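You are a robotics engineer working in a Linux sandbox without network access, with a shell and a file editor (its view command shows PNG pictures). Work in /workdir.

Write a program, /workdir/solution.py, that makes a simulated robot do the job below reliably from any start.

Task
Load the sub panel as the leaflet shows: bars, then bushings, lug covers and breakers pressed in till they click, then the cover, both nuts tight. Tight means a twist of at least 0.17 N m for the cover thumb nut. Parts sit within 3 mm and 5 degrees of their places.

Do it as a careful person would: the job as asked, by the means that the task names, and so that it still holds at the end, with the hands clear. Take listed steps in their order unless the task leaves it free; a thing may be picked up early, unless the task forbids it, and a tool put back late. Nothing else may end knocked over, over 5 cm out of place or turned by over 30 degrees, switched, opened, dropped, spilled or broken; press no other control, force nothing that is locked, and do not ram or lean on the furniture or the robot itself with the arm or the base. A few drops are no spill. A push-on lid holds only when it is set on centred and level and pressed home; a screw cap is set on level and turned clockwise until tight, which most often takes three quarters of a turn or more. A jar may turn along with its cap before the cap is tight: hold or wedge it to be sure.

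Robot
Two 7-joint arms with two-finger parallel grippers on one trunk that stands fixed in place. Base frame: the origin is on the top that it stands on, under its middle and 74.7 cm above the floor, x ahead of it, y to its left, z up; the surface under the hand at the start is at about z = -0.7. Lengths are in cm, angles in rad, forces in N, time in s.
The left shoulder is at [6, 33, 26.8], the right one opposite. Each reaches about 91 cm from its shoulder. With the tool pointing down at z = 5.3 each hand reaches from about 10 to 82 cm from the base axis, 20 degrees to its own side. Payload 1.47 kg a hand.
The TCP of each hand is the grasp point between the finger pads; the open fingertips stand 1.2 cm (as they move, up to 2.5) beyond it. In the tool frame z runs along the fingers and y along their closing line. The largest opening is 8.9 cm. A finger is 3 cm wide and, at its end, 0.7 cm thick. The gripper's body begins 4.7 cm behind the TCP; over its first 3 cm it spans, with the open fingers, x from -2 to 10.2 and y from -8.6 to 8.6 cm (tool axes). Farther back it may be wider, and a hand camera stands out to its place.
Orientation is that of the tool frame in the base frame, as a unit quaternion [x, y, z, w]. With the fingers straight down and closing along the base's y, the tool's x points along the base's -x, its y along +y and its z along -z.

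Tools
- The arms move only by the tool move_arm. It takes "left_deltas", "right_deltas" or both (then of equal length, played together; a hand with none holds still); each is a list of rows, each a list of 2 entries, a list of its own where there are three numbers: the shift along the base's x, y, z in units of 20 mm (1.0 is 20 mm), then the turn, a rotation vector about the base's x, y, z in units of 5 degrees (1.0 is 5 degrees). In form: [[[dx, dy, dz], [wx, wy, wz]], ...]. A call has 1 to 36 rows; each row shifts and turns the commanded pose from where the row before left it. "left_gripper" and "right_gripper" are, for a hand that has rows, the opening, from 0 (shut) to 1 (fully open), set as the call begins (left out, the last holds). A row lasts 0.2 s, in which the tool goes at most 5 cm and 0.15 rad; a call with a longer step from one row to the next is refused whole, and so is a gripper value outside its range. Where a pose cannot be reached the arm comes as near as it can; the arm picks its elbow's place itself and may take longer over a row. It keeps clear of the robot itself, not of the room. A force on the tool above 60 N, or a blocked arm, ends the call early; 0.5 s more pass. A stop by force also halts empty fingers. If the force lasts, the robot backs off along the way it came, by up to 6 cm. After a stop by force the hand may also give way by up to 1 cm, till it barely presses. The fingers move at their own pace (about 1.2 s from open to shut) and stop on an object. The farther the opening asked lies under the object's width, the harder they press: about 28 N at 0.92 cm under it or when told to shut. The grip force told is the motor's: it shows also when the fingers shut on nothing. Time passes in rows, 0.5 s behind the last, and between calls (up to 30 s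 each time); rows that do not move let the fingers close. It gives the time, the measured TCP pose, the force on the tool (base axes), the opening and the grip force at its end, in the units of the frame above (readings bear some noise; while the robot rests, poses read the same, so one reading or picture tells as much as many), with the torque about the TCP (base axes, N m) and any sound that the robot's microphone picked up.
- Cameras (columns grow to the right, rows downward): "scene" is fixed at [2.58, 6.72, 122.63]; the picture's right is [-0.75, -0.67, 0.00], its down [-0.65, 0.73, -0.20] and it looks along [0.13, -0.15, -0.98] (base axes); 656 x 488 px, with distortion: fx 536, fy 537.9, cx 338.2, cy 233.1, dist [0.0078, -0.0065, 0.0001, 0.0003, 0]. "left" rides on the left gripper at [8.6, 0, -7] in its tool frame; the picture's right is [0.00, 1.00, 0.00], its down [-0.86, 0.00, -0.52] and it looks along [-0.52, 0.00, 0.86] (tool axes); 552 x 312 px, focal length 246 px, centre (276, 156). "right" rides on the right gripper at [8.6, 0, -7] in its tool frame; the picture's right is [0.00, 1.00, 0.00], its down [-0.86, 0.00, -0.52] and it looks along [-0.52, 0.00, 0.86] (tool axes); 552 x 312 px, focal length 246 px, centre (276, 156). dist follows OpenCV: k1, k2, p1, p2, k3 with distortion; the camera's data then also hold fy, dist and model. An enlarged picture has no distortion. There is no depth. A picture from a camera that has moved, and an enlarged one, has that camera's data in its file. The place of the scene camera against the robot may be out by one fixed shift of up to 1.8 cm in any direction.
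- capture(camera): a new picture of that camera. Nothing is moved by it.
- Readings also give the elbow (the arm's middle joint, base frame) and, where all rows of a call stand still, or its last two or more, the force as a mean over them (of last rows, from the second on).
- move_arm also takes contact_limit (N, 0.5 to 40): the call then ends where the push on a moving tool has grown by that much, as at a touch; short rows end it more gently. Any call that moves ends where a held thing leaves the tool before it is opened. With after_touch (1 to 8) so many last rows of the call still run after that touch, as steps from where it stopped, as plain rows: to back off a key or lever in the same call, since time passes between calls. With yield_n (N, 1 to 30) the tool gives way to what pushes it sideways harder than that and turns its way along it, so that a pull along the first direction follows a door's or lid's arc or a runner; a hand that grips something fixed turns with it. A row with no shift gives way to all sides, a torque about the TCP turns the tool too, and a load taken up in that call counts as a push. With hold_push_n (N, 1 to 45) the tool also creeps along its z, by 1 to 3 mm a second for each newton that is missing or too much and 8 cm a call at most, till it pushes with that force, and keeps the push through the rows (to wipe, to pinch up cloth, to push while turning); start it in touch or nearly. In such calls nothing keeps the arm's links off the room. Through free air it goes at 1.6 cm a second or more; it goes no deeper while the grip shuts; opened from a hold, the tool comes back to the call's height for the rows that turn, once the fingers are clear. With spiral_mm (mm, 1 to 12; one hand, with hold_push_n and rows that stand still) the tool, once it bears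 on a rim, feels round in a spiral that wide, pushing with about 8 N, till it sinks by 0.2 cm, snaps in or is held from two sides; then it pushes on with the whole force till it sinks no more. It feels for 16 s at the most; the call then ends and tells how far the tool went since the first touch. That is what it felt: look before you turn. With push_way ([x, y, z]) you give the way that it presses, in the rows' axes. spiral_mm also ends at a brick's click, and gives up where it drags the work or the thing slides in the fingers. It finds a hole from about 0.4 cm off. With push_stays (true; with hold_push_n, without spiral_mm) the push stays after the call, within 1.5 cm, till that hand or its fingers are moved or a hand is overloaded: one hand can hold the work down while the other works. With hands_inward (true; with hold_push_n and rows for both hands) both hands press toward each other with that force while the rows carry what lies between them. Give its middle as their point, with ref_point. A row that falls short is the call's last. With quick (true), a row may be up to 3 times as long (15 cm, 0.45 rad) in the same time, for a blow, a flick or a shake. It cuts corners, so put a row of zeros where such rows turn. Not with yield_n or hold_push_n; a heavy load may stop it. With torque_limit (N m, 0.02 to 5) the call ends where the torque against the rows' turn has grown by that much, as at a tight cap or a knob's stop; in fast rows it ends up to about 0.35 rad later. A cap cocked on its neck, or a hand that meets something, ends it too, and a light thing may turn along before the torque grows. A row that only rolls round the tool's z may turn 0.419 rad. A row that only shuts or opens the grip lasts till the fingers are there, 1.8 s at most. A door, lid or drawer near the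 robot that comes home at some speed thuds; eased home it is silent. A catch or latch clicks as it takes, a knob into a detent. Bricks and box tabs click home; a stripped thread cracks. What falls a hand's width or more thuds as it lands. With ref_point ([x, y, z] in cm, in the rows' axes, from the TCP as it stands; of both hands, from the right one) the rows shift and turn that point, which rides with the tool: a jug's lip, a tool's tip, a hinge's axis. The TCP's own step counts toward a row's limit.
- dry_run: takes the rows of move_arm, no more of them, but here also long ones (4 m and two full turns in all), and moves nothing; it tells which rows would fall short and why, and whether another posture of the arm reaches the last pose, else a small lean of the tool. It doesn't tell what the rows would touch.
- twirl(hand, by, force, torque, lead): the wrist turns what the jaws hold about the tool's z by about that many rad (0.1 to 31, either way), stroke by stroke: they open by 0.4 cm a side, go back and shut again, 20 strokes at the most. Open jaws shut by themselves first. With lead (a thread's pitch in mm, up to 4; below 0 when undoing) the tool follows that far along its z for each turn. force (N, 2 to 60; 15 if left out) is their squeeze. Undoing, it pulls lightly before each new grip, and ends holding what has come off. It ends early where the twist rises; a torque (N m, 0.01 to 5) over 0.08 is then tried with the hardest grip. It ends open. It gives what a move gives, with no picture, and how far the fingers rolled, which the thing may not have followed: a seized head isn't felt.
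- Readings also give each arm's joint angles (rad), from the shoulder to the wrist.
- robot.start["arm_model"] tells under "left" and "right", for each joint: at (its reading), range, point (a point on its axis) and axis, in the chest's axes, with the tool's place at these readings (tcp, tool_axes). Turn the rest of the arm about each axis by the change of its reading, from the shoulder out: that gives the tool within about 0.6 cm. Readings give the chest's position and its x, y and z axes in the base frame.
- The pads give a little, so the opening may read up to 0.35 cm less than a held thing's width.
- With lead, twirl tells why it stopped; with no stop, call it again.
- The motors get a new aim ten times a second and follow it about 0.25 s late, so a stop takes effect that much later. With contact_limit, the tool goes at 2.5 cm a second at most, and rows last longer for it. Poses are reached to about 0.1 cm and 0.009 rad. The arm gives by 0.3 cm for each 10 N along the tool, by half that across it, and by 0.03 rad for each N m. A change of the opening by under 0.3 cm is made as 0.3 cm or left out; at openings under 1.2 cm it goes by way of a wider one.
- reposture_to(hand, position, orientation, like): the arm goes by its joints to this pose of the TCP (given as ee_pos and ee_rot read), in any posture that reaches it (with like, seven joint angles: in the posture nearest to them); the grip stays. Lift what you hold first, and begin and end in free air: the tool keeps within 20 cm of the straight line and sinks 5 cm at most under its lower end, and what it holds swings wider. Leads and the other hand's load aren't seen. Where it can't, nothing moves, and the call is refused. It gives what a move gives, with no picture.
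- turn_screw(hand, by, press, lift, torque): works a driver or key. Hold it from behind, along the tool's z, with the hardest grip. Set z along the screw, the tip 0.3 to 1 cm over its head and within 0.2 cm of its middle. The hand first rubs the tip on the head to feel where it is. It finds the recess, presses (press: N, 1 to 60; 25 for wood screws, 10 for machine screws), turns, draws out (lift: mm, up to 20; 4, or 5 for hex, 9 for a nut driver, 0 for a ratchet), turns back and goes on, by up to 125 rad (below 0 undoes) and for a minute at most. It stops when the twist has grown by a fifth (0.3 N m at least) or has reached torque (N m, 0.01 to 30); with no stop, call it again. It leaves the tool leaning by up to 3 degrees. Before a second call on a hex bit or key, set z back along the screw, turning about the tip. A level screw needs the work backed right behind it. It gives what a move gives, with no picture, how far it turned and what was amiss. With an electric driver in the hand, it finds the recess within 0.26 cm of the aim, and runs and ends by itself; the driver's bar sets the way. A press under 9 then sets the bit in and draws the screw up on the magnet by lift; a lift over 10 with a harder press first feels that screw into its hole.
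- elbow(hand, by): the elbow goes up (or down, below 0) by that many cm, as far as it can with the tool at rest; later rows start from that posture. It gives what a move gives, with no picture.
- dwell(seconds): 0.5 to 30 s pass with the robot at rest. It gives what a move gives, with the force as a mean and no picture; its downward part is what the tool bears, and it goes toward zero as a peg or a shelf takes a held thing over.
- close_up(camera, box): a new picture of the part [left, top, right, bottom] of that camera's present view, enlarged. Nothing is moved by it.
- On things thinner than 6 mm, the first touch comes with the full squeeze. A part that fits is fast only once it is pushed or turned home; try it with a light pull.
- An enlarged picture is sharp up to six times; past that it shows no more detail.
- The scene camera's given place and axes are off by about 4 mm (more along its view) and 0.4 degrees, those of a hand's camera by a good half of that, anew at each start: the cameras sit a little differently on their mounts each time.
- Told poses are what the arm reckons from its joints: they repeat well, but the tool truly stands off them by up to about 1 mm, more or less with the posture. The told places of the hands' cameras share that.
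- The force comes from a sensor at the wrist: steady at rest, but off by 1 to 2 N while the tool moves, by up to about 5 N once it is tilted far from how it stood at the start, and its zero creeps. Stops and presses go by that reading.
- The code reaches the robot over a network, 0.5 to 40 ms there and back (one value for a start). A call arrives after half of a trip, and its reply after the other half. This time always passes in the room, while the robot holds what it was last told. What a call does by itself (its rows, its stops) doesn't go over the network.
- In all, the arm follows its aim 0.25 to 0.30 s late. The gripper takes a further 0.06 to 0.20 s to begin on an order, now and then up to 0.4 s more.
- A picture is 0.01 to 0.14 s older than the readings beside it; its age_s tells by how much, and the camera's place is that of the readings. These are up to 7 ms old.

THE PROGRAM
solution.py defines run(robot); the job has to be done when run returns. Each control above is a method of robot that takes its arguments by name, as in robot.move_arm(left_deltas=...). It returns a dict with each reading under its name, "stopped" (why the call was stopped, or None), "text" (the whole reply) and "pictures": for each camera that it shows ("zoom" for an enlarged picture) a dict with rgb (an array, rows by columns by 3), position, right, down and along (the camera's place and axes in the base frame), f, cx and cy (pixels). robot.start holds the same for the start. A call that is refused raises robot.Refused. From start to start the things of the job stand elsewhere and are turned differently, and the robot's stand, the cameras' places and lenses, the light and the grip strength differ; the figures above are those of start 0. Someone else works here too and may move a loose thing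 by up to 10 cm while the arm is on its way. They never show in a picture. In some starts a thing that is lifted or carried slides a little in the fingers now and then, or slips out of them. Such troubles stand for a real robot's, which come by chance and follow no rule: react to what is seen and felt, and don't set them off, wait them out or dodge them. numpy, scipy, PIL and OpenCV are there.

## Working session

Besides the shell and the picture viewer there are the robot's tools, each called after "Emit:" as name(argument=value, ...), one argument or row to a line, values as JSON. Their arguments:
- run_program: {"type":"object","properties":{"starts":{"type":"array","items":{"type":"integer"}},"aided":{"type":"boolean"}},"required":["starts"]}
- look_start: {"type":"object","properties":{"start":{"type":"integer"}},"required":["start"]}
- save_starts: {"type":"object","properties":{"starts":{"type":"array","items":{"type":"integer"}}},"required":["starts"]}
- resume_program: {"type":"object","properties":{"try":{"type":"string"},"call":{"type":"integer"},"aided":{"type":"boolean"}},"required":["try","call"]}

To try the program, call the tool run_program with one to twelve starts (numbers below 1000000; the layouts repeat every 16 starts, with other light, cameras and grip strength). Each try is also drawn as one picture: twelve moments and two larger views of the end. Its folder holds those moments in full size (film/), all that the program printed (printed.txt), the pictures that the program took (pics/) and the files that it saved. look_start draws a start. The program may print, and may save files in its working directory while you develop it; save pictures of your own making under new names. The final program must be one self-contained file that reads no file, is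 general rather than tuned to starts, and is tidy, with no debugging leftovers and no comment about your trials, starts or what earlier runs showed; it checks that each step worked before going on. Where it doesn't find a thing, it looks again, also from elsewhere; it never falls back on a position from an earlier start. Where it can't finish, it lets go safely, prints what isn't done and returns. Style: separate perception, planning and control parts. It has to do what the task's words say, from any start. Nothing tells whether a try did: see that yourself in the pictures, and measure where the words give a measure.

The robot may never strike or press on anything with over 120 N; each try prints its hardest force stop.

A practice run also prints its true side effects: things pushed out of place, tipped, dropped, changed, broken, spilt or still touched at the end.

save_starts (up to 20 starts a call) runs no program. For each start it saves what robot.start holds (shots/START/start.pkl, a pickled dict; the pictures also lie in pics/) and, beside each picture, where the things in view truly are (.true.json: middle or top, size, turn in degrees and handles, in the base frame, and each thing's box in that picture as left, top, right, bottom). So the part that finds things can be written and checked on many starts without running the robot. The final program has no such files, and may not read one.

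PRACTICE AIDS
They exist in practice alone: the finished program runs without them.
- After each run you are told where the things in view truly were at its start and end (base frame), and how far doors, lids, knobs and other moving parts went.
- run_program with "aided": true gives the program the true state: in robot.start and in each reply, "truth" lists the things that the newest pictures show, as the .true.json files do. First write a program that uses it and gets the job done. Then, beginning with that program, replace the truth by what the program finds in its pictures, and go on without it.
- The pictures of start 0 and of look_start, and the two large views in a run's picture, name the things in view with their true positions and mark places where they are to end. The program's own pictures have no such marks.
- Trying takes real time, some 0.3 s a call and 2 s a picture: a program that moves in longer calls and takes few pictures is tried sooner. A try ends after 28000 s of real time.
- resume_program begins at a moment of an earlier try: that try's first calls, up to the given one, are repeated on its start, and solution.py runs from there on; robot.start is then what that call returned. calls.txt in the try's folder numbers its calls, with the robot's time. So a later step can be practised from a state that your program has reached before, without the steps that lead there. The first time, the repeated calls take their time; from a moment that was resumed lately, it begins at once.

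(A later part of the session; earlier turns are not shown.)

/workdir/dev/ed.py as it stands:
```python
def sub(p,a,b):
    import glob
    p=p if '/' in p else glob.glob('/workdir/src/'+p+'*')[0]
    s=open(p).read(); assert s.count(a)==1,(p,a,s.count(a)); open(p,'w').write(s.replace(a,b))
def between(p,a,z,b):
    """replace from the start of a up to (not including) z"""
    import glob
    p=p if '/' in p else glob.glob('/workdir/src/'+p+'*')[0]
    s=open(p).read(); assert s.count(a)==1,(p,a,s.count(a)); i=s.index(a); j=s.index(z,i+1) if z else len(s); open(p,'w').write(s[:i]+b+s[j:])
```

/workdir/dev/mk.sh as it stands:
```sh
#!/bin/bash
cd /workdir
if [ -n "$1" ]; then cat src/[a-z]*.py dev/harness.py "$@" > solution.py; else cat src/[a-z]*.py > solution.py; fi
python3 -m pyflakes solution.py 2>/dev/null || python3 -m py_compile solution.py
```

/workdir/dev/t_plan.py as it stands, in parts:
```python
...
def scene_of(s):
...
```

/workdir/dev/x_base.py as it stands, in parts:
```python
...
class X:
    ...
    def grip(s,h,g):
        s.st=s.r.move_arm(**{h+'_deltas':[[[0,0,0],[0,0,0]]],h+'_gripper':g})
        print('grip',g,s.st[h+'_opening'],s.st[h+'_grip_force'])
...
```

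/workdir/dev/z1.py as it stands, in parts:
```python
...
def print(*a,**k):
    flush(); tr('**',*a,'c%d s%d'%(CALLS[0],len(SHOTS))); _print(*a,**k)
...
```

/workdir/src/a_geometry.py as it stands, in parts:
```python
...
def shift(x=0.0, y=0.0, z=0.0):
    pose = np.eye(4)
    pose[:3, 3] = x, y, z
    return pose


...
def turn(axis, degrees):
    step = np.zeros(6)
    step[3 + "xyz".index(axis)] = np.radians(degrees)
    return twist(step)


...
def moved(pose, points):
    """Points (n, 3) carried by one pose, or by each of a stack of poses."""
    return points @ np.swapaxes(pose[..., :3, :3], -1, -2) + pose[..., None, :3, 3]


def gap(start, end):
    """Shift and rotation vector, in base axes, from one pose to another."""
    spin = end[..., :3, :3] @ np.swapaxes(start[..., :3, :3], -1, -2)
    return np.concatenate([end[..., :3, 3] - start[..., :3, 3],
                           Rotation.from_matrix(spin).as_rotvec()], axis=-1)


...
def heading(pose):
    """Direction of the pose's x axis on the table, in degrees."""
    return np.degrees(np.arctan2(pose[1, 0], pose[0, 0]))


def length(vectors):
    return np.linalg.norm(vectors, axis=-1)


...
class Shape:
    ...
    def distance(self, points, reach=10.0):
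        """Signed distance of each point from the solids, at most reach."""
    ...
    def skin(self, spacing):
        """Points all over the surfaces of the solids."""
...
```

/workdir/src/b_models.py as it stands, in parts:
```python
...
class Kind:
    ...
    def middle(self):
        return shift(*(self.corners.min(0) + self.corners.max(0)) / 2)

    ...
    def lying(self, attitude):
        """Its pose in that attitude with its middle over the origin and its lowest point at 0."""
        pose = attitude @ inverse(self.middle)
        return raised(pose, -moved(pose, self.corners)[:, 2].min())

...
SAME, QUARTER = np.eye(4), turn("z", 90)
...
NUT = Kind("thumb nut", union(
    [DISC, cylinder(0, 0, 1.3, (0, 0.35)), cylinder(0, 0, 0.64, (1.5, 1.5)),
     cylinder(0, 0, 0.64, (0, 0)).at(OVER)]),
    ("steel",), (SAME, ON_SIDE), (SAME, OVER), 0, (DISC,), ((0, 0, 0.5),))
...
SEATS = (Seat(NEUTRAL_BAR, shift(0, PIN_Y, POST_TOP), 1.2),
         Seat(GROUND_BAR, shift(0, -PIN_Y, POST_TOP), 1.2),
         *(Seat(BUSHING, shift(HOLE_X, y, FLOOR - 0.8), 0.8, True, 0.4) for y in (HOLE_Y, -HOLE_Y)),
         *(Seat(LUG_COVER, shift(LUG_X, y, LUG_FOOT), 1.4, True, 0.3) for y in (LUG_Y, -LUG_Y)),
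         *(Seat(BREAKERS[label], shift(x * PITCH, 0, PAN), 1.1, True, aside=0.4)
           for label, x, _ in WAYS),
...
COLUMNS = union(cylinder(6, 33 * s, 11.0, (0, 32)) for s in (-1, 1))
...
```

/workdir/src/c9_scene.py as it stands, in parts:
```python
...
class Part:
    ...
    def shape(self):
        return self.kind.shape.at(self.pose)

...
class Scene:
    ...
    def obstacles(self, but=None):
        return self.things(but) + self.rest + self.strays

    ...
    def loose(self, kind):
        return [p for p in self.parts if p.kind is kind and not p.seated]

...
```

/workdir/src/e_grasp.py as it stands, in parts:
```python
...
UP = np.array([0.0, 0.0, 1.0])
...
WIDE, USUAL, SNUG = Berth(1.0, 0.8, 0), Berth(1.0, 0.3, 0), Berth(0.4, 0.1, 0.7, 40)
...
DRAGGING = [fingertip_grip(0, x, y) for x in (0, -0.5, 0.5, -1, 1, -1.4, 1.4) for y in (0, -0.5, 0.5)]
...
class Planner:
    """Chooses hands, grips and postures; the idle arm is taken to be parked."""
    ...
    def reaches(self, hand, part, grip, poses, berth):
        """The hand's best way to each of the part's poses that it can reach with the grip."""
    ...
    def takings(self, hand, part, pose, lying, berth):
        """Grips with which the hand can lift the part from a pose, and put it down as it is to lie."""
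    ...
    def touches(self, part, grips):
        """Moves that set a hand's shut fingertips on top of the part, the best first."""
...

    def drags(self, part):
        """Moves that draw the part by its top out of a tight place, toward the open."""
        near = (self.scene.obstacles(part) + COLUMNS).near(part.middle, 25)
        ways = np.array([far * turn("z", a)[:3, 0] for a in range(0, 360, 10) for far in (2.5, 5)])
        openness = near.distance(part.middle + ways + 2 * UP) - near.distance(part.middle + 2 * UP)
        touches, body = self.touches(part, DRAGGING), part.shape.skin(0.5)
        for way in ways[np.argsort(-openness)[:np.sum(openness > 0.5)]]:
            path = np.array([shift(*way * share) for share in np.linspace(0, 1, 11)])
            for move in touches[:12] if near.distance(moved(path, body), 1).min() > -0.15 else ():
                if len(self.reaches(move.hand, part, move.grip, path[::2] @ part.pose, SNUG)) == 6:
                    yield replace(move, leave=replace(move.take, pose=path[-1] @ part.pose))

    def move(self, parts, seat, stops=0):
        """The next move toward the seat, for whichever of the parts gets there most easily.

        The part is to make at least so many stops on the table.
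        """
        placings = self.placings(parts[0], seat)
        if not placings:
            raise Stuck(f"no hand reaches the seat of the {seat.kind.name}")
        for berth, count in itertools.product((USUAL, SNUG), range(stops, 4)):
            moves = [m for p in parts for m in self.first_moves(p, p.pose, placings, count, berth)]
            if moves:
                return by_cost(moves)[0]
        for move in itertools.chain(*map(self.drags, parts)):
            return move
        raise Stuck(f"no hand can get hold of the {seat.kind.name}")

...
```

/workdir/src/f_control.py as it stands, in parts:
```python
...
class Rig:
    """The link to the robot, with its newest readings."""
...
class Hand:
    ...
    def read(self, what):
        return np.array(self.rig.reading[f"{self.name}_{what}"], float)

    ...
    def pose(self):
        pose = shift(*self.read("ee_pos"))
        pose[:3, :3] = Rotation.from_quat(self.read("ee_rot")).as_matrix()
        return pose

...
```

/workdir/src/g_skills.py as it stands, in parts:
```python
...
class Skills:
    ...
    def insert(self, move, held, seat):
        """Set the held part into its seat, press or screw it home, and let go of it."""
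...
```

```bash
cd /workdir && cat src/b_models.py | sed -n 1,251p
```

```text
# =============================================================================
# Models: the panel, its parts and the robot
# =============================================================================
# The panel's frame lies on the table under its middle. Its x runs along the
# row of breakers, away from the lugs; its y points to the neutral bar.

FLOOR, PAN, RIM = 2.1, 4.5, 8.9
PITCH = 2.54
PIN_X, PIN_Y, POST_TOP = 5.5, 6.3, 4.5
HOLE_X, HOLE_Y = 12.6, 3.0
LUG_X, LUG_Y, LUG_FOOT = -12.78, 2.6, 3.9
STUDS, STUD_TOP = ((-13.6, 7.1), (13.6, -7.1)), 10.6
COVER_THICK, KNOB_Y = 0.25, 5.0
SHOULDER, FACE = 4.19, 5.58
LABEL_Y = (-0.61, 1.21)
# The row of breakers: each label, its middle in pitches and its poles.
WAYS = (("60 A", -3.0, 2), ("20 A", -1.5, 1), ("15 A", -0.5, 1),
        ("30 A", 1.0, 2), ("GFI", 2.5, 1), ("15 A", 3.5, 1))

LABELS = union(box((x * PITCH - n * PITCH / 2 + 0.19, x * PITCH + n * PITCH / 2 - 0.19),
                   LABEL_Y, (PAN, PAN)) for _, x, n in WAYS)
CASE = union([box(15.25, (8.5 * s, 8.75 * s), (FLOOR - 0.2, RIM)) for s in (-1, 1)]
             + [box((15.0 * s, 15.25 * s), 8.75, (FLOOR - 0.2, RIM)) for s in (-1, 1)]
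             + [box(15.0, 8.5, (FLOOR - 0.2, FLOOR))])
BULK = box(15.25, 8.75, (0, RIM))
BATTENS = union(box((6.7 * s, 10.3 * s), 10.5, (0, FLOOR - 0.2)) for s in (-1, 1))
INSIDE = union(
    [box(10.35, 3.9, (FLOOR, PAN)), box((-13.55, -10.35), 3.9, (FLOOR, LUG_FOOT))]
    + [box(10.35, (3.9 * s, 4.15 * s), (FLOOR, 5.3)) for s in (-1, 1)]
    + [box((x * PITCH - 0.07, x * PITCH + 0.07), (2.03, 3.25), (PAN, 5.6))
       for x in np.arange(-3.5, 4)]
    + [cylinder(PIN_X * a, PIN_Y * b, d, z) for a in (-1, 1) for b in (-1, 1)
       for d, z in ((1.4, (FLOOR, POST_TOP)), (0.5, (POST_TOP, 5.7)))]
    + [box((LUG_X - 0.7, LUG_X + 0.7), (LUG_Y * s - 0.7, LUG_Y * s + 0.7), (LUG_FOOT, 5.3))
       for s in (-1, 1)]
    + [cylinder(HOLE_X, HOLE_Y * s, 2.2, (FLOOR, FLOOR)) for s in (-1, 1)]
    + [cylinder(x, y, d, z) for x, y in STUDS
       for d, z in ((1.4, (FLOOR, RIM)), (0.6, (RIM, STUD_TOP)))])
PANEL = CASE + INSIDE + LABELS

# The leaflet's frame lies under the middle of its front edge, x pointing behind it.
LEAFLET_FACE = box((0, 29.7), 21.0, (-0.2, 0)).at(turn("y", -62))
LEAFLET = LEAFLET_FACE + box((7, 19.5), 16.0, (0, 12)) + box((0.5, 19.5), 21.0, (0, 1))


# How paints show: hue in degrees, saturation, and the log of their lightness against the table.
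PAINTS = {"black": (0, 0, -0.8), "grey": (0, 0, 0.2), "white": (0, 0, 0.65),
          "steel": (35, 0.1, 0.2), "copper": (21, 0.68, 0.1), "yellow": (43, 0.84, 0.55),
          "red": (4, 0.74, -0.2), "orange": (21, 0.73, 0.2), "blue": (222, 0.65, -0.15),
          "green": (128, 0.44, -0.5)}


@dataclass(frozen=True, eq=False)
class Kind:
    """A kind of part. Its frame lies under its middle when it stands as it will in the panel."""

    name: str
    shape: Shape
    paints: tuple   # the colours of its first solids
    rests: tuple    # the turns from upright into each outline that it can show on the table
    twins: tuple    # the turns about its middle that change that outline little
    folds: int      # how many ways round it fits its place; 0 if any way does
    faces: tuple    # boxes and cylinders that the fingers may take across their y
    holds: tuple    # places (x, y, z) for the fingertips that leave it free to go into the panel
    leans: tuple = (0,)     # and the angles by which the fingers may lean there

    @cached_property
    def corners(self):
        points = self.shape.skin(0.5)
        return points[ConvexHull(points).vertices]

    @cached_property
    def middle(self):
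        return shift(*(self.corners.min(0) + self.corners.max(0)) / 2)

    @cached_property
    def size(self):
        return round(float(self.shape.halves[0].prod() * self.shape.halves[0, 1]), 1)

    def lying(self, attitude):
        """Its pose in that attitude with its middle over the origin and its lowest point at 0."""
        pose = attitude @ inverse(self.middle)
        return raised(pose, -moved(pose, self.corners)[:, 2].min())

    @cached_property
    def spins(self):
        """The turns about its z that make no difference to it."""
        return np.array([turn("z", a) for a in range(0, 360, 360 // (self.folds or 36))])

    @cached_property
    def attitudes(self):
        """One turn from upright for each face that it can lie on."""
        turns = [rest @ twin for rest in self.rests for twin in self.twins]
        return list({tuple(np.round(t[2, :3]).astype(int)): t for t in turns[::-1]}.values())

    def is_usual(self, pose):
        """Whether it lies as such parts mostly do: in its first rest, or the mirror of it."""
        return pose[2, 2] > -0.5 and abs(pose[2, :3] @ self.rests[0][2, :3]) > 0.9

    def nearest_spin(self, pose, like):
        """Of the poses that make no difference to it, the one most like another."""
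        step = 360 / (self.folds or 36000)
        return pose @ turn("z", step * round(heading(inverse(pose) @ like) / step))

    def lookalikes(self, pose):
        return [pose @ self.middle @ twin @ inverse(self.middle) for twin in self.twins]


SAME, QUARTER = np.eye(4), turn("z", 90)
ON_SIDE, ON_END, OVER = turn("y", 90), turn("x", 90), turn("x", 180)


def breaker(name, poles, body, toggle, extra=Shape()):
    """The slot that takes the stab is at the +y end; the toggle is nearer the other."""
    side = poles * PITCH / 2 - 0.05
    block, crown = box(side, 3.79, (0, SHOULDER)), box(side - 0.02, 2.18, (SHOULDER, FACE))
    marks = union(box((x - 0.15, x + 0.15), (-3.79, -1.7), (0, 0)).at(OVER)
                  + cylinder(x, -3.08, 0.69, (SHOULDER, SHOULDER)) for x in spread(side - 1.22, 3.0))
    shape = block + box(side - 0.68, (-1.16, -0.33), (FACE, 6.55)) + crown + marks + extra
    faces = (crown, block, box(3.79, side, (0, SHOULDER)).at(QUARTER),
             box(side, (0, FACE), (-2.18, -0.8)).at(ON_END))
    return Kind(name, shape, (body, toggle), (ON_SIDE, SAME, ON_END), (SAME, turn("z", 180)), 1,
                faces, ((max(0.0, 1.7 - side), 0, SHOULDER + 0.15),))


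def bar(name, metal):
    block = box(7.0, 0.55, (0, 1.6))
    holes = union(cylinder(PIN_X * s, 0, 0.6, (0.8, 0.8)) for s in (-1, 1))
    slots = union(box((x - 0.25, x + 0.25), 0.05, (1.6, 1.6)) for x in range(-4, 5))
    return Kind(name, block + slots + (holes + holes.at(OVER)).at(shift(z=0.8)), (metal,), (SAME, ON_END), (SAME, OVER), 2,
                (block, box(7.0, (0, 1.6), 0.55).at(ON_END)), tuple((x, 0, 0.7) for x in (0, -2, 2)))


NEUTRAL_BAR, GROUND_BAR = bar("neutral bar", "grey"), bar("ground bar", "copper")
BREAKERS = {"60 A": breaker("60 A breaker", 2, "black", "red"),
            "30 A": breaker("30 A breaker", 2, "grey", "green"),
            "20 A": breaker("20 A breaker", 1, "grey", "orange"),
            "15 A": breaker("15 A breaker", 1, "black", "blue"),
            "GFI": breaker("GFI breaker", 1, "white", "black", box(0.45, (0.13, 0.69), (FACE, 5.75)))}
HEAD, DISC = cylinder(0, 0, 2.9, (0.8, 2.2)), cylinder(0, 0, 2.64, (0.35, 1.5))
BUSHING = Kind("bushing", union(
    [HEAD, cylinder(0, 0, 2.1, (0, 0.8)), cylinder(0, 0, 2.6, (2.3, 2.3)),
     cylinder(0, 0, 1.6, (2.3, 2.3)), cylinder(0, 0, 1.6, (0, 0)).at(OVER)]),
    ("black",), (SAME, ON_SIDE, OVER), (SAME, OVER), 0, (HEAD,), ((0, 0, 1.55),), (0, -10, 10))
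CUBE = box(1.04, 1.04, (0, 2.08))
LUG_COVER = Kind("lug cover", CUBE + box(1.05, 1.05, (1.8, 1.8)) + box(0.75, 0.75, (0, 0)).at(OVER),
                 ("yellow",), (SAME,), (SAME, OVER, *(turn(a, d) for a in "xy" for d in (-90, 90))),
                 4, (CUBE,), ((0, 0, 1.1),), (0, -10, 10))
NUT = Kind("thumb nut", union(
    [DISC, cylinder(0, 0, 1.3, (0, 0.35)), cylinder(0, 0, 0.64, (1.5, 1.5)),
     cylinder(0, 0, 0.64, (0, 0)).at(OVER)]),
    ("steel",), (SAME, ON_SIDE), (SAME, OVER), 0, (DISC,), ((0, 0, 0.5),))
KNOBS = tuple(cylinder(0, KNOB_Y * s, 2.17, (1.4, 2.5)) for s in (-1, 1))
COVER = Kind("cover", union(
    [box(15.55, 9.05, (0, COVER_THICK)), *KNOBS, box(10.2, 2.35, (COVER_THICK, COVER_THICK))]
    + [cylinder(0, KNOB_Y * s, 1.35, (COVER_THICK, 1.4)) for s in (-1, 1)]
    + [cylinder(x, y, 0.82, (COVER_THICK, COVER_THICK)) for x, y in STUDS]),
    ("grey", "black"), (SAME,), (SAME,), 2, KNOBS[:1], ((0, -KNOB_Y, COVER_THICK + 0.1),))


@dataclass(frozen=True, eq=False)
class Seat:
    """A place in the panel for a part."""

    kind: Kind
    pose: np.ndarray    # in the panel's frame
    lead: float         # how far above its place the part first meets the panel
    clicks: bool = False
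    proud: float = 0.0  # how far above its place the gripper still has to be well clear
    thread: float = 0.0  # how far it is screwed down
    aside: float = 0.0  # how far along x it keeps from its neighbour on the way down


# The steps of the leaflet, in their order.
SEATS = (Seat(NEUTRAL_BAR, shift(0, PIN_Y, POST_TOP), 1.2),
         Seat(GROUND_BAR, shift(0, -PIN_Y, POST_TOP), 1.2),
         *(Seat(BUSHING, shift(HOLE_X, y, FLOOR - 0.8), 0.8, True, 0.4) for y in (HOLE_Y, -HOLE_Y)),
         *(Seat(LUG_COVER, shift(LUG_X, y, LUG_FOOT), 1.4, True, 0.3) for y in (LUG_Y, -LUG_Y)),
         *(Seat(BREAKERS[label], shift(x * PITCH, 0, PAN), 1.1, True, aside=0.4)
           for label, x, _ in WAYS),
         Seat(COVER, shift(z=RIM), STUD_TOP - RIM),
         *(Seat(NUT, shift(x, y, RIM + COVER_THICK), STUD_TOP - RIM - COVER_THICK, thread=0.6)
           for x, y in STUDS))
KINDS = tuple(dict.fromkeys(seat.kind for seat in SEATS))

# What belongs to the robot's stand: the camera mast and the arms' base plates.
MAST = (cylinder(0, 0, 11.0, (-2, 9)) + box((-11, 7.5), 3.0, (9, 12))
        + cylinder(0, 0, 5.0, (0, 70)).at(shift(-0.5, 0, 11) @ turn("y", -12))
        + box((-24, 0), 9.0, (70, 92)))
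PLATES = union(box((-4, 13.6), (26.4 * s, 39.6 * s), (-2, 0))
               + cylinder(6, 33 * s, 12.8, (0, 1.2)) for s in (-1, 1))
COLUMNS = union(cylinder(6, 33 * s, 11.0, (0, 32)) for s in (-1, 1))

# The robot lets neither hand come nearer to the columns than this.
KEEP_OUT = union(cylinder(6, 33 * s, d, (-5, top)) for s in (-1, 1) for d, top in ((14.2, 32), (15.4, 8)))

OPEN = 8.88
CAMERA = np.array([[0, -0.8555, -0.5178, 8.6], [1, 0, 0, 0],
                   [0, -0.5178, 0.8555, -7.0], [0, 0, 0, 1]])
# The pads of the fully open fingers, as the camera sees them.
PADS = union(box(1.47, (4.47 * s, 5.27 * s), (-2.6, 1.15)) for s in (-1, 1))
# Capsules round the right arm standing straight up, from its shoulder: the
# number of joints before the link, two ends and a radius.
LINKS = ((0, (0, 0, -22), (0, 0, -11), 5.0),
         (1, (0, 0, -11), (0, 0, 0), 5.0), (1, (0, 0, 0), (0, 5, 0), 5.2),
         (2, (0, 8.5, 0), (0, 8.5, 11), 5.2), (2, (0, 8.5, 11), (0, 0, 15), 5.0),
         (3, (0, 0, 17), (5, 0, 28.5), 5.0), (3, (5.25, 0, 29.3), (5.25, -4, 29.3), 5.0),
         (4, (5.25, -8.5, 29.3), (-1, -8, 39), 4.6), (4, (-1, -8, 39), (-2.5, 0, 42), 4.6),
         (4, (-2.5, 0, 42), (-2.5, 0, 49), 4.5),
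         (5, (-2.5, 0, 49), (-2.5, -6.5, 58), 3.6), (5, (-2.5, -6.5, 58), (-2.5, -6, 63.5), 4.0),
         (6, (-2.5, -4, 63.5), (-2.5, 0, 63.5), 4.6), (6, (-2.5, 0, 63.5), (-10.1, 0, 62), 4.5),
         (6, (-10.1, 0, 61), (-10.1, 0, 71), 4.3))


def fingertip(opening):
    """How far the fingertips stand beyond the TCP; they swing on 5.5 cm links."""
    return np.sqrt(5.5 ** 2 - (opening / 2 - 0.89) ** 2) - 3.0


def strut(start, end, half_x, half_thick):
    """A box between two (y, z) places of the tool frame."""
    (y, z), along = np.add(start, end) / 2, np.subtract(end, start)
    angle = np.degrees(np.arctan2(along[1], along[0]))
    return box(half_x, length(along) / 2, half_thick).at(shift(0, y, z) @ turn("x", angle))


def fingers_shape(opening):
    y, tip = opening / 2, fingertip(opening)
    elbow = (np.interp(opening, (0, 2.9, 5.3, OPEN), (4.8, 6.1, 7.1, 8.2)),
             np.interp(opening, (0, 2.9, 5.3, OPEN), (-4.0, -4.5, -5.3, -6.8)))
    joint, heel = (y + 1.05, tip - 4.6), (y + 2.9, tip - 6.2)
    finger = (box(1.5, (y, y + 0.75), (tip - 3.9, tip))
              + box(0.85, (y + 0.75, y + 1.25), (tip - 3.9, tip - 1.0))
              + box(1.4, (y + 0.3, y + 1.7), (tip - 5.3, tip - 3.9))
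              + strut(joint, heel, 1.3, 0.65) + strut(heel, elbow, 0.7, 0.6)
              + strut(np.add(elbow, (0.1, 0.4)), (3.5, -9.3), 0.7, 0.55)
              + strut(joint, (2.0, -7.6), 1.4, 0.6))
    return finger + finger.at(turn("z", 180))


HOUSING = (box(2.1, 5.2, (-14.5, -4.7)) + box(2.7, 3.8, (-14.5, -6.2))
           + cylinder(0, 0, 7.4, (-15.0, -9.0)) + box((-5.7, -3.3), 1.7, (-11.8, -7.8)))
CAMERA_CASE = box(1.3, 1.3, (-2.7, -0.2)).at(CAMERA) + box((3.5, 8), 0.6, (-12, -8.5))


@lru_cache(maxsize=None)
def gripper_points(opening, spacing=0.8):
    return np.concatenate([fingers_shape(opening).skin(spacing), HOUSING.skin(2 * spacing),
                           CAMERA_CASE.skin(2 * spacing)])
```

```bash
cd /workdir && cat src/d_motion.py; cat dev/t_plan.py; ls runs/040_start18 runs/040_start18/film | head -60
```

```text
# =============================================================================
# Planning: the arms' postures and paths
# =============================================================================

SWEEP = np.array([1, 1, 1, 1, 0.6, 1, 0.4])     # how much each joint's motion counts
PARKED = np.array([-2.7, 0.1, 0, 1.2, 0, 1.85, -0.8])   # turned away from the table


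class Chain:
    """Kinematics and outline of one arm; every method takes stacks of postures."""

    def __init__(self, start, name):
        model = start["arm_model"][name]
        chest = shift(*start["chest position"])
        chest[:3, :3] = np.transpose(start["chest axes"])
        self.points = moved(chest, np.array(model["point"], float))
        self.axes = np.array(model["axis"]) @ chest[:3, :3].T
        self.axes /= length(self.axes)[:, None]
        self.limits = np.array(model["range"], float)
        self.shoulder = self.points[0].copy()
        self.side = np.sign(self.shoulder[1])
        tool = shift(*model["tcp"])
        tool[:3, :3] = Rotation.from_matrix(np.transpose(model["tool_axes"])).as_matrix()
        undo = self.frames(-np.array([model["at"]]), reverse=True)[0]
        self.straight_tool = undo[7] @ chest @ tool
        self.points = np.array([moved(undo[k], self.points[k:k + 1])[0] for k in range(7)])
        self.axes = np.array([undo[k, :3, :3] @ self.axes[k] for k in range(7)])
        self._fill_with_balls()

    def _fill_with_balls(self):
        balls = []
        for link, a, b, radius in LINKS:
            for share in np.linspace(0, 1, int(length(np.subtract(b, a)) / 3.5) + 2):
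                centre = np.add(a, share * np.subtract(b, a)) * (1, -self.side, 1)
                balls.append((link, *(centre + self.shoulder), radius))
        hand = ([(0, y, z, 4.0) for y in (-2, 2) for z in (-7.5, -12.5)]
                + [(0, y, -6, 2.2) for y in (-6.5, 6.5)] + [(0, y, -1, 2.6) for y in (-4, 0, 4)]
                + [(-4.5, 0, -9.8, 2.6), (9.2, 0, -8.2, 2.2), (5.5, 0, -10.2, 1.6)])
        for *centre, radius in hand:
            balls.append((7, *moved(self.straight_tool, np.array([centre]))[0], radius))
        balls = np.array(balls)
        self.links, self.centres, self.radii = balls[:, 0].astype(int), balls[:, 1:4], balls[:, 4]
        a, b = self.links[:, None], self.links[None, :]
        self.pairs = np.nonzero(((a <= 1) & (b >= 4)) | ((a <= 3) & (b >= 6))
                                | ((a == 2) & (b == 5)) | ((a == 4) & (b == 7)))
        self.spacings = (self.radii[:, None] + self.radii + 1.8 * ((a <= 2) & (b < 7)))[self.pairs]

    def frames(self, postures, reverse=False):
        """How each link has moved from its place in the straight arm: (n, 8, 4, 4)."""
        frames = np.tile(np.eye(4), (len(postures), 8, 1, 1))
        for k, (axis, point) in enumerate(zip(self.axes, self.points)):
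            cross = np.cross(np.eye(3), axis)
            angle = postures[:, k, None, None]
            step = frames[:, 7].copy()
            step[:, :3, :3] += np.sin(angle) * cross + (1 - np.cos(angle)) * (cross @ cross)
            step[:, :3, 3] = point - step[:, :3, :3] @ point
            if reverse:
                step = frames[:, k] @ step @ inverse(frames[:, k])
            frames[:, k + 1] = step @ frames[:, k] if reverse else frames[:, k] @ step
        return frames

    def tool(self, postures):
        return self.frames(postures)[:, 7] @ self.straight_tool

    def jacobian(self, frames):
        """Tool motion for each joint, with 20 cm counted like one radian."""
        axes = np.einsum("nkij,kj->nki", frames[:, :7, :3, :3], self.axes)
        points = np.einsum("nkij,kj->nki", frames[:, :7, :3, :3], self.points)
        tcp = (frames[:, 7] @ self.straight_tool)[:, None, :3, 3]
        arms = tcp - points - frames[:, :7, :3, 3]
        return np.concatenate([np.cross(axes, arms) / 20, axes], 2).transpose(0, 2, 1)

    def follow(self, postures, poses, steps=5, frozen=()):
        """The postures that least joint motion leads to, and whether they reach the poses."""
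        postures = postures.copy()
        for step in range(steps + 1):
            frames = self.frames(postures)
            error = gap(frames[:, 7] @ self.straight_tool, poses) / (20, 20, 20, 1, 1, 1)
            if step == steps:
                break
            jacobian = self.jacobian(frames)
            jacobian[:, :, list(frozen)] = 0
            damping = (1e-4 + 0.05 * (error ** 2).sum(1))[:, None, None] * np.eye(6)
            back = jacobian.transpose(0, 2, 1)
            change = back @ np.linalg.solve(jacobian @ back + damping, error[..., None])
            postures += change[..., 0]
        return postures, length(error) < 2e-3

    def postures_for(self, poses):
        """Postures that reach the poses, and the number of the pose that each reaches."""
        swings = np.array([0, -0.5, 0.5, -1.0, 1.0, -1.6, 0, -0.9, 0.9])
        flips = np.array([0, 0, 0, 0, 0, 0, 1, 1, 1])
        owner = np.repeat(np.arange(len(poses)), len(swings))
        swings, flips = np.tile(swings, len(poses)), np.tile(flips, len(poses))
        wrist = poses[owner, :3, 3] - 25 * poses[owner, :3, 2] - self.shoulder
        reach = np.clip(length(wrist), 20, 62)
        seeds = np.zeros((len(owner), 7))
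        seeds[:, 0] = -self.side * np.arctan2(wrist[:, 1], wrist[:, 0]) - swings
        seeds[:, 1] = np.interp(reach, (20, 40, 62), (-0.6, 0.1, 1.0))
        seeds[:, 2] = swings
        seeds[:, 3] = np.interp(reach, (20, 40, 62), (2.6, 1.9, 0.8))
        seeds[:, 4] = np.pi * flips
        seeds[:, 5] = np.where(flips, -0.6, 1.0)
        wanted = np.swapaxes(self.tool(seeds)[:, :3, :3], 1, 2) @ poses[owner, :3, :3]
        seeds[:, 6] = -self.side * np.arctan2(wanted[:, 1, 0] - wanted[:, 0, 1],
                                              wanted[:, 0, 0] + wanted[:, 1, 1])
        postures, good = self.follow(seeds, poses[owner], 14, frozen=[2])
        postures[:, ::2] = (postures[:, ::2] + np.pi) % (2 * np.pi) - np.pi
        good &= self.slack(postures) > 0.08
        return postures[good], owner[good]

    def slack(self, postures):
        """How far the postures stay from the nearest joint stop."""
        return np.minimum(postures - self.limits[:, 0], self.limits[:, 1] - postures).min(-1)

    def balls(self, postures):
        frames = self.frames(postures)[:, self.links]
        return np.einsum("nkij,kj->nki", frames[..., :3, :3], self.centres) + frames[..., :3, 3]

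    def self_clearance(self, balls):
        a, b = self.pairs
        balls = balls.astype(np.float32)
        return (length(balls[:, a] - balls[:, b]) - self.spacings).min(1)

    def awkwardness(self, postures):
        """Low for postures far from the stops, with the elbow up and the tool nimble."""
        frames = self.frames(postures)
        elbow = moved(frames[:, 3], self.points[3:4])[:, 0] - self.shoulder
        jacobian = self.jacobian(frames)
        nimble = np.sqrt(np.abs(np.linalg.eigvalsh(jacobian @ jacobian.transpose(0, 2, 1))[:, 0]))
        return (12 * np.maximum(0, 0.5 - self.slack(postures)) + 0.1 * (30 - elbow[:, 2])
                + 20 * np.maximum(0, 0.3 - nimble) + 0.3 * np.abs(postures[:, 2])
                + 0.2 * np.abs(postures[:, 4]))


class Space:
    """The room as one arm meets it: things to keep clear of, and the other arm."""

    def __init__(self, chain, obstacles, other_balls, other_radii):
        self.chain, self.obstacles = chain, obstacles
        self.other_balls, self.other_radii = other_balls.astype(np.float32), other_radii

    def _from_other_arm(self, points, radii):
        flat = points.reshape(-1, 3).astype(np.float32)
        square = ((flat ** 2).sum(1)[:, None] + (self.other_balls ** 2).sum(1)
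                  - 2 * flat @ self.other_balls.T)
        apart = (np.sqrt(np.maximum(square, 0)) - self.other_radii).min(1)
        return (apart.reshape(points.shape[:2]) - radii).min(1)

    def link_clearance(self, postures):
        """Room round the arm's links; the hand counts only against the robot itself."""
        chain = self.chain
        balls = chain.balls(postures)
        links = (chain.links >= 2) & (chain.links < 7)
        room = (self.obstacles.distance(balls[:, links], 12) - chain.radii[links]).min(1)
        return np.minimum.reduce([room, chain.self_clearance(balls) + 1.0,
                                  self._from_other_arm(balls, chain.radii + (chain.links < 7)) - 0.5])

    def clearance(self, postures, cargo):
        """Room round the whole arm; cargo holds points of hand and load, in the tool frame."""
        points = moved(self.chain.tool(postures), cargo)
        own = self.chain.balls(postures)[:, self.chain.links <= 4]
        tips = points[:, ::7]
        apart = length(tips[:, :, None] - own[:, None]) - self.chain.radii[self.chain.links <= 4]
        return np.minimum.reduce([self.link_clearance(postures), apart.min((1, 2)),
                                  self.obstacles.distance(points, 4).min(1),
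                                  self._from_other_arm(points, 0.0) - 1.5])

    def tracks(self, paths, near=None):
        """Ways to lead the tool along paths of poses (n, steps, 4, 4), the best first.

        Each is (cost, number of the path, postures along it).
        """
        postures, owner = self.chain.postures_for(paths[:, -1])
        if not len(owner):
            return []
        track = [postures]
        good = np.ones(len(owner), bool)
        for step in range(paths.shape[1] - 2, -1, -1):
            postures, reached = self.chain.follow(postures, paths[owner, step])
            good &= reached & (self.chain.slack(postures) > 0.08)
            track.insert(0, postures)
        track, owner = np.stack(track, 1)[good], owner[good]
        if not len(owner):
            return []
        flat = track.reshape(-1, 7)
        room = self.link_clearance(flat).reshape(len(owner), -1).min(1)
        cost = (self.chain.awkwardness(flat).reshape(len(owner), -1).max(1)
                + 0.6 * np.maximum(0, 4.5 - room))
        if near is not None:
            cost += 0.3 * length(track[:, 0] - near)
        return [(cost[k], owner[k], track[k]) for k in np.argsort(cost) if room[k] > 1.0]

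    def _stepping_stones(self, start, goal, cargo, margin, scatter):
        between = start + np.linspace(0, 1, 5)[:, None] * (goal - start)
        stones = []
        for height in (5, 12, 22):
            poses = shift(z=height) @ self.chain.tool(between)
            postures, reached = self.chain.follow(between, poses, 10)
            stones.append(postures[reached])
        for bend in (0.9, 1.5):
            aloft = between * (1, 0, 0, 0, 1, 1, 1) + (0, 0, 0, bend, 0, 0, 0)
            stones += [aloft[::2], aloft[::4] * (0, 1, 1, 1, 1, 1, 1)]
        stones = np.concatenate(stones + [between])
        extra = stones[RANDOM.integers(len(stones), size=120)] + RANDOM.normal(0, scatter, (120, 7))
        stones = np.concatenate([stones, extra])
        stones = stones[self.chain.slack(stones) > 0.08]
        return stones[self.clearance(stones, cargo) > margin][:70]

    def route(self, start, goal, cargo, margin=2.5):
        """Postures to pass on a clear way from start to goal, the goal included."""
        ends = self.clearance(np.array([start, goal]), cargo)

        def is_clear(a, b):
            count = int(np.abs(b - a).max() / 0.05) + 2
            line = a + np.linspace(0, 1, count)[:, None] * (b - a)
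            tcp = self.chain.tool(np.concatenate([line, [start, goal]]))[:, :3, 3]
            need = np.minimum(margin, np.min([ends[k] - 0.3 + 0.1 * length(tcp[:-2] - tcp[k - 2])
                                              for k in (0, 1)], axis=0))
            return bool((self.clearance(line, cargo) > need).all())

        if is_clear(start, goal):
            return [goal]
        for scatter in (0.3, 0.6, 0.9):
            nodes = [start, goal, *self._stepping_stones(start, goal, cargo, margin, scatter)]
            queue, done, checks = [(0.0, 0.0, [0])], set(), 0
            while queue and checks < 250:
                _, spent, path = heapq.heappop(queue)
                if path[-1] in done:
                    continue
                checks += 1
                if len(path) > 1 and not is_clear(nodes[path[-2]], nodes[path[-1]]):
                    continue
                if path[-1] == 1:
                    return [nodes[k] for k in path[1:]]
                done.add(path[-1])
                for k in set(range(len(nodes))) - done:
                    cost = spent + 0.3 + length(nodes[k] - nodes[path[-1]])
                    guess = cost + 1.5 * length(nodes[k] - goal) + 0.3 * (k != 1)
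                    heapq.heappush(queue, (guess, cost, path + [k]))
        raise NoWay("no clear way for the arm")


def looking(eye, target, rolls=range(0, 360, 30)):
    """Tool poses whose camera stands at the eye and looks at the target."""
    along = np.subtract(target, eye) / length(np.subtract(target, eye))
    right = np.cross((1, 0, 0), along)
    camera = shift(*eye)
    camera[:3, :3] = np.transpose([right, np.cross(along, right), along * length(right)])
    camera[:3, :3] /= length(right)
    return np.array([camera @ turn("z", roll) @ inverse(CAMERA) for roll in rolls])


from lib import *
cal=load('/workdir/data/cal.pkl')
NAME={'neutral bar':'silver neutral bar','ground bar':'copper ground bar','60 A breaker':'black double breaker','30 A breaker':'gray double breaker','20 A breaker':'gray single breaker','15 A breaker':'black single breaker','GFI breaker':'white single breaker','bushing':'black cable bushing','lug cover':'yellow lug cover','thumb nut':'cover thumb nut','cover':'gray panel cover'}
K={s.kind.name:s.kind for s in SEATS}
st0=load('/workdir/shots/0/start.pkl')
class R: start=st0
def scene_of(s):
    sc=load(f'/workdir/data/scene{s}.pkl'); P=sc['P']
    L=load(f'/workdir/data/survey{s}.pkl')
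    tr=list({(t['name'],tuple(t['centre'])):t for p in L for t in p['st'].get('truth',[])}.values())
    S=Scene(P[2,3],box((-8,76),(P[1,3]-75,P[1,3]+75),500),P,LEAFLET.at(sc['L']))
    for t in tr:
        if t['name'] not in NAME.values(): continue
        k=K[[n for n in NAME if NAME[n]==t['name']][0]]
        c=[T for n,T in sc['parts'] if n==k.name and length((T@k.middle)[:2,3]-t['centre'][:2])<1.5]
        if c and (t['tilt']==90 or k is COVER): T=c[0]
        else: T=shift(*t['centre'][:2],P[2,3])@turn('z',heading(c[0]) if c else t['yaw'])@k.lying(ON_SIDE if t['tilt']==90 else SAME)
        S.parts.append(Part(k,T))
        if k is COVER: S.rest=box(14,7.5,(-3,-0.1)).at(T)
    return S
if __name__=='__main__':
  for s in map(int,sys.argv[1:]):
    S=scene_of(s); rig=Rig(R); pl=Planner(list(rig.hands.values()),S); out=[]; t0=time.time()
    for seat in SEATS:
        c=S.loose(seat.kind)
        if not c: out.append('?'); continue
        part=c[0]; txt=seat.kind.name[:3].replace(' ','')+':'
        try:
            for i in range(4 if seat.kind is COVER else 0):
                ps=[p for p in S.loose(NUT) if pl.hemmed_in(p)]
                if not ps: break
                m=pl.move(ps,SEATS[-2],1); txt+='<nut %s w%.0f %.0f to %s>'%(m.hand.name[0],m.grip.width,m.cost-m.onward,m.leave.pose[:2,3].round(1)); m.part.pose=S.settled(NUT,m.leave.pose)
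            for i in range(4):
                m=pl.move(c,seat); part=m.part; tilt=np.degrees(np.arccos(-(m.take.pose@m.grip.tool)[2,2].clip(-1,1)))
                txt+='%s%s%.0f '%(m.hand.name[0].upper(),'' if m.seats and part.kind is not COVER else '(w%.0ft%.0f)'%(m.grip.width,tilt),m.cost-m.onward)
                part.pose=S.settled(part.kind,m.leave.pose)
                if m.seats: break
        except Trouble as e: txt+='!!'+str(e)[:14]
        part.pose=S.panel@seat.pose; part.seated=True; out.append(txt.strip())
    print(s,'y%.0f'%S.panel[1,3],'t%.0f'%(time.time()-t0),'|'.join(out),flush=True)
runs/040_start18:
calls.txt
ck_109.pkl
ck_137.pkl
ck_178.pkl
ck_218.pkl
end.png
film
film.png
log.txt
pics
printed.txt
rv_109.pkl
shots.pkl
solution.py
trace.txt

runs/040_start18/film:
00_0s.png
01_20s.png
02_36s.png
03_55s.png
04_73s.png
05_124s.png
06_138s.png
07_164s.png
08_196s.png
09_233s.png
10_273s.png
11_312s.png
```

View /workdir/runs/040_start18/film.png

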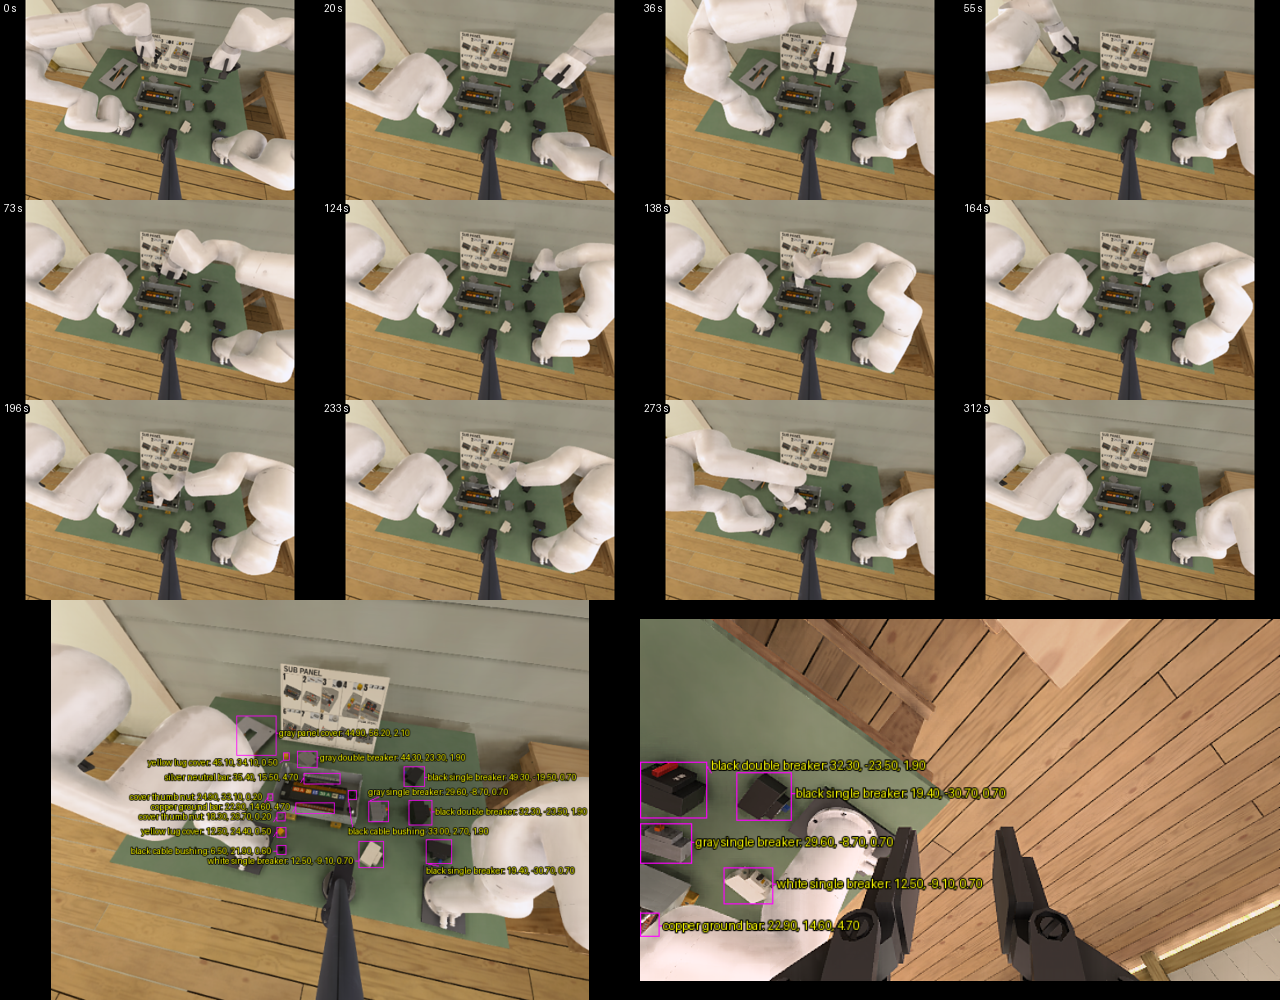

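```bash
cd /workdir/dev && cat > r.py <<'E'
from t_plan import *
for s,xy in ((18,(18.3,26.7)),):
    S=scene_of(s); rig=Rig(R); pl=Planner(list(rig.hands.values()),S)
    for seat in SEATS[:-3]:
        p=S.loose(seat.kind)[0]; p.pose=S.panel@seat.pose; p.seated=True
    part=min(S.loose(NUT),key=lambda p:length(p.middle[:2]-xy))
    print(heading(S.panel))
    near = (S.obstacles(part) + COLUMNS).near(part.middle, 25); body=part.shape.skin(0.5); T=pl.touches(part,DRAGGING); print(len(T))
    for a in range(190,250,5):
      for far in (1.2,2.5,5):
        way=far*turn('z',a)[:3,0]; path = np.array([shift(*way * share) for share in np.linspace(0, 1, 6)])
        op=near.distance(part.middle + way + 2 * UP) - near.distance(part.middle + 2 * UP)
        ok=[i for i,m in enumerate(T[:40]) if len(pl.reaches(m.hand,part,m.grip,path@part.pose,SNUG))==6]
        tk=[len(pl.takings(h,part,path[-1]@part.pose,NUT.lying(SAME),SNUG)) for h in pl.hands] if ok else None
        print(a,far,'%.2f %.2f'%(op,near.distance(moved(path, body), 1).min()),ok,tk)
E
timeout 550 python3 r.py
```

```text
-86.27449092838924
6
190 1.2 0.90 0.40 [1, 5] [0, 0]
190 2.5 1.52 0.40 [] None
190 5 0.93 -0.24 [] None
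195 1.2 0.81 0.40 [1, 5] [0, 0]
195 2.5 1.36 0.40 [] None
195 5 1.07 -0.24 [] None
200 1.2 0.72 0.40 [1, 5] [0, 0]
200 2.5 1.21 0.40 [] None
200 5 1.27 0.11 [] None
205 1.2 0.62 0.40 [1, 5] [0, 0]
205 2.5 1.05 0.40 [] None
205 5 1.52 0.40 [] None
210 1.2 0.53 0.31 [0, 1, 3, 5] [0, 0]
210 2.5 0.89 0.36 [] None
210 5 1.80 0.39 [] None
215 1.2 0.44 0.21 [0, 2, 3, 4] [0, 0]
215 2.5 0.72 0.24 [] None
215 5 2.10 0.29 [] None
220 1.2 0.35 0.12 [0, 2, 3, 4] [0, 0]
220 2.5 0.56 0.13 [] None
220 5 2.38 0.14 [] None
225 1.2 0.26 0.04 [0, 2, 3, 4] [2, 2]
225 2.5 0.40 0.03 [] None
225 5 2.11 0.03 [] None
230 1.2 0.18 -0.03 [2, 4] [0, 0]
230 2.5 0.25 -0.09 [0, 3] [2, 3]
230 5 1.82 -0.09 [] None
235 1.2 0.11 -0.10 [2, 4] [0, 0]
235 2.5 0.10 -0.22 [] None
235 5 1.51 -0.22 [2, 4] [4, 4]
240 1.2 0.05 -0.16 [] None
240 2.5 -0.04 -0.36 [] None
240 5 1.18 -0.36 [2, 4] [4, 4]
245 1.2 -0.01 -0.22 [] None
245 2.5 -0.17 -0.51 [] None
245 5 0.83 -0.51 [] None
```

```bash
cd /workdir && python3 - <<'E'
import sys; sys.path.insert(0,'dev')
from ed import *
s=open('src/e_grasp.py').read()
a=s.index('    def drags(self, part):'); b=s.index('    def move(self, parts, seat')
s=s[:a]+'''    def drags(self, part):
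        """Moves that draw the part by its top out of a tight place, toward the open."""
        near = (self.scene.obstacles(part) + COLUMNS).near(part.middle, 25)
        ways = np.array([far * turn("z", a)[:3, 0] for a in range(0, 360, 5) for far in (1.2, 2.5, 5)])
        openness = near.distance(part.middle + ways + 2 * UP) - near.distance(part.middle + 2 * UP)
        touches, body = self.touches(part, DRAGGING), part.shape.skin(0.5)
        for way in ways[np.argsort(-openness)[:np.sum(openness > 0.2)]]:
            path = np.array([shift(*way * share) for share in np.linspace(0, 1, 11)])
            for move in touches[:12] if near.distance(moved(path, body), 1).min() > -0.3 else ():
                if len(self.reaches(move.hand, part, move.grip, path @ part.pose, SNUG)) == len(path):
                    yield replace(move, leave=replace(move.take, pose=path[-1] @ part.pose))

'''+s[b:]
open('src/e_grasp.py','w').write(s)
E
cd dev; cat > r.py <<'E'
from t_plan import *
for s,xy in ((18,(18.3,26.7)),):
    S=scene_of(s); rig=Rig(R); pl=Planner(list(rig.hands.values()),S)
    for seat in SEATS[:-3]:
        p=S.loose(seat.kind)[0]; p.pose=S.panel@seat.pose; p.seated=True
    part=min(S.loose(NUT),key=lambda p:length(p.middle[:2]-xy))
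    P0=part.pose.copy()
    for d in ((0,0),(0.1,0),(-0.1,0),(0,0.1),(0,-0.1)):
      part.pose=shift(*d)@P0
      for i in range(4):
        try:
            t0=time.time(); m=pl.move([part],SEATS[-2],1); print(d,m.hand.name,m.grip.width,'%.0f'%m.cost,gap(part.pose,m.leave.pose)[:3],'%.0f'%(time.time()-t0)); part.pose=m.leave.pose
            if m.grip.width: break
        except Stuck as e: print(d,e); break
E
timeout 570 python3 r.py
```

```text
(0, 0) right 0 18 [-1.182 -0.208  0.   ] 34
(0, 0) right 0 14 [-2.868 -4.096  0.   ] 25
(0, 0) right 2.64 19 [ 17.75  -34.396   0.   ] 5
(0.1, 0) right 0 22 [-1.182 -0.208  0.   ] 36
(0.1, 0) right 0 20 [-2.113 -4.532  0.   ] 29
(0.1, 0) right 2.64 18 [ 16.895 -33.96    0.   ] 6
(-0.1, 0) right 0 15 [-2.868 -4.096  0.   ] 28
(-0.1, 0) right 2.64 18 [ 16.668 -34.604   0.   ] 5
(0, 0.1) right 0 18 [-1.159 -0.311  0.   ] 33
(0, 0.1) right 0 14 [-2.868 -4.096  0.   ] 25
(0, 0.1) right 2.64 19 [ 17.727 -34.394   0.   ] 5
(0, -0.1) right 0 18 [-1.182 -0.208  0.   ] 37
(0, -0.1) right 0 19 [-2.113 -4.532  0.   ] 27
(0, -0.1) right 2.64 18 [ 16.995 -33.86    0.   ] 5
```

```bash
cd /workdir && dev/mk.sh dev/z1.py && rm -rf data/src_w9 && cp -r src data/src_w9 && df -h /workdir | tail -1 && du -sh runs
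```

```text
/dev/vda        252G  6.2G   75G   8% /
4.2G	runs
```

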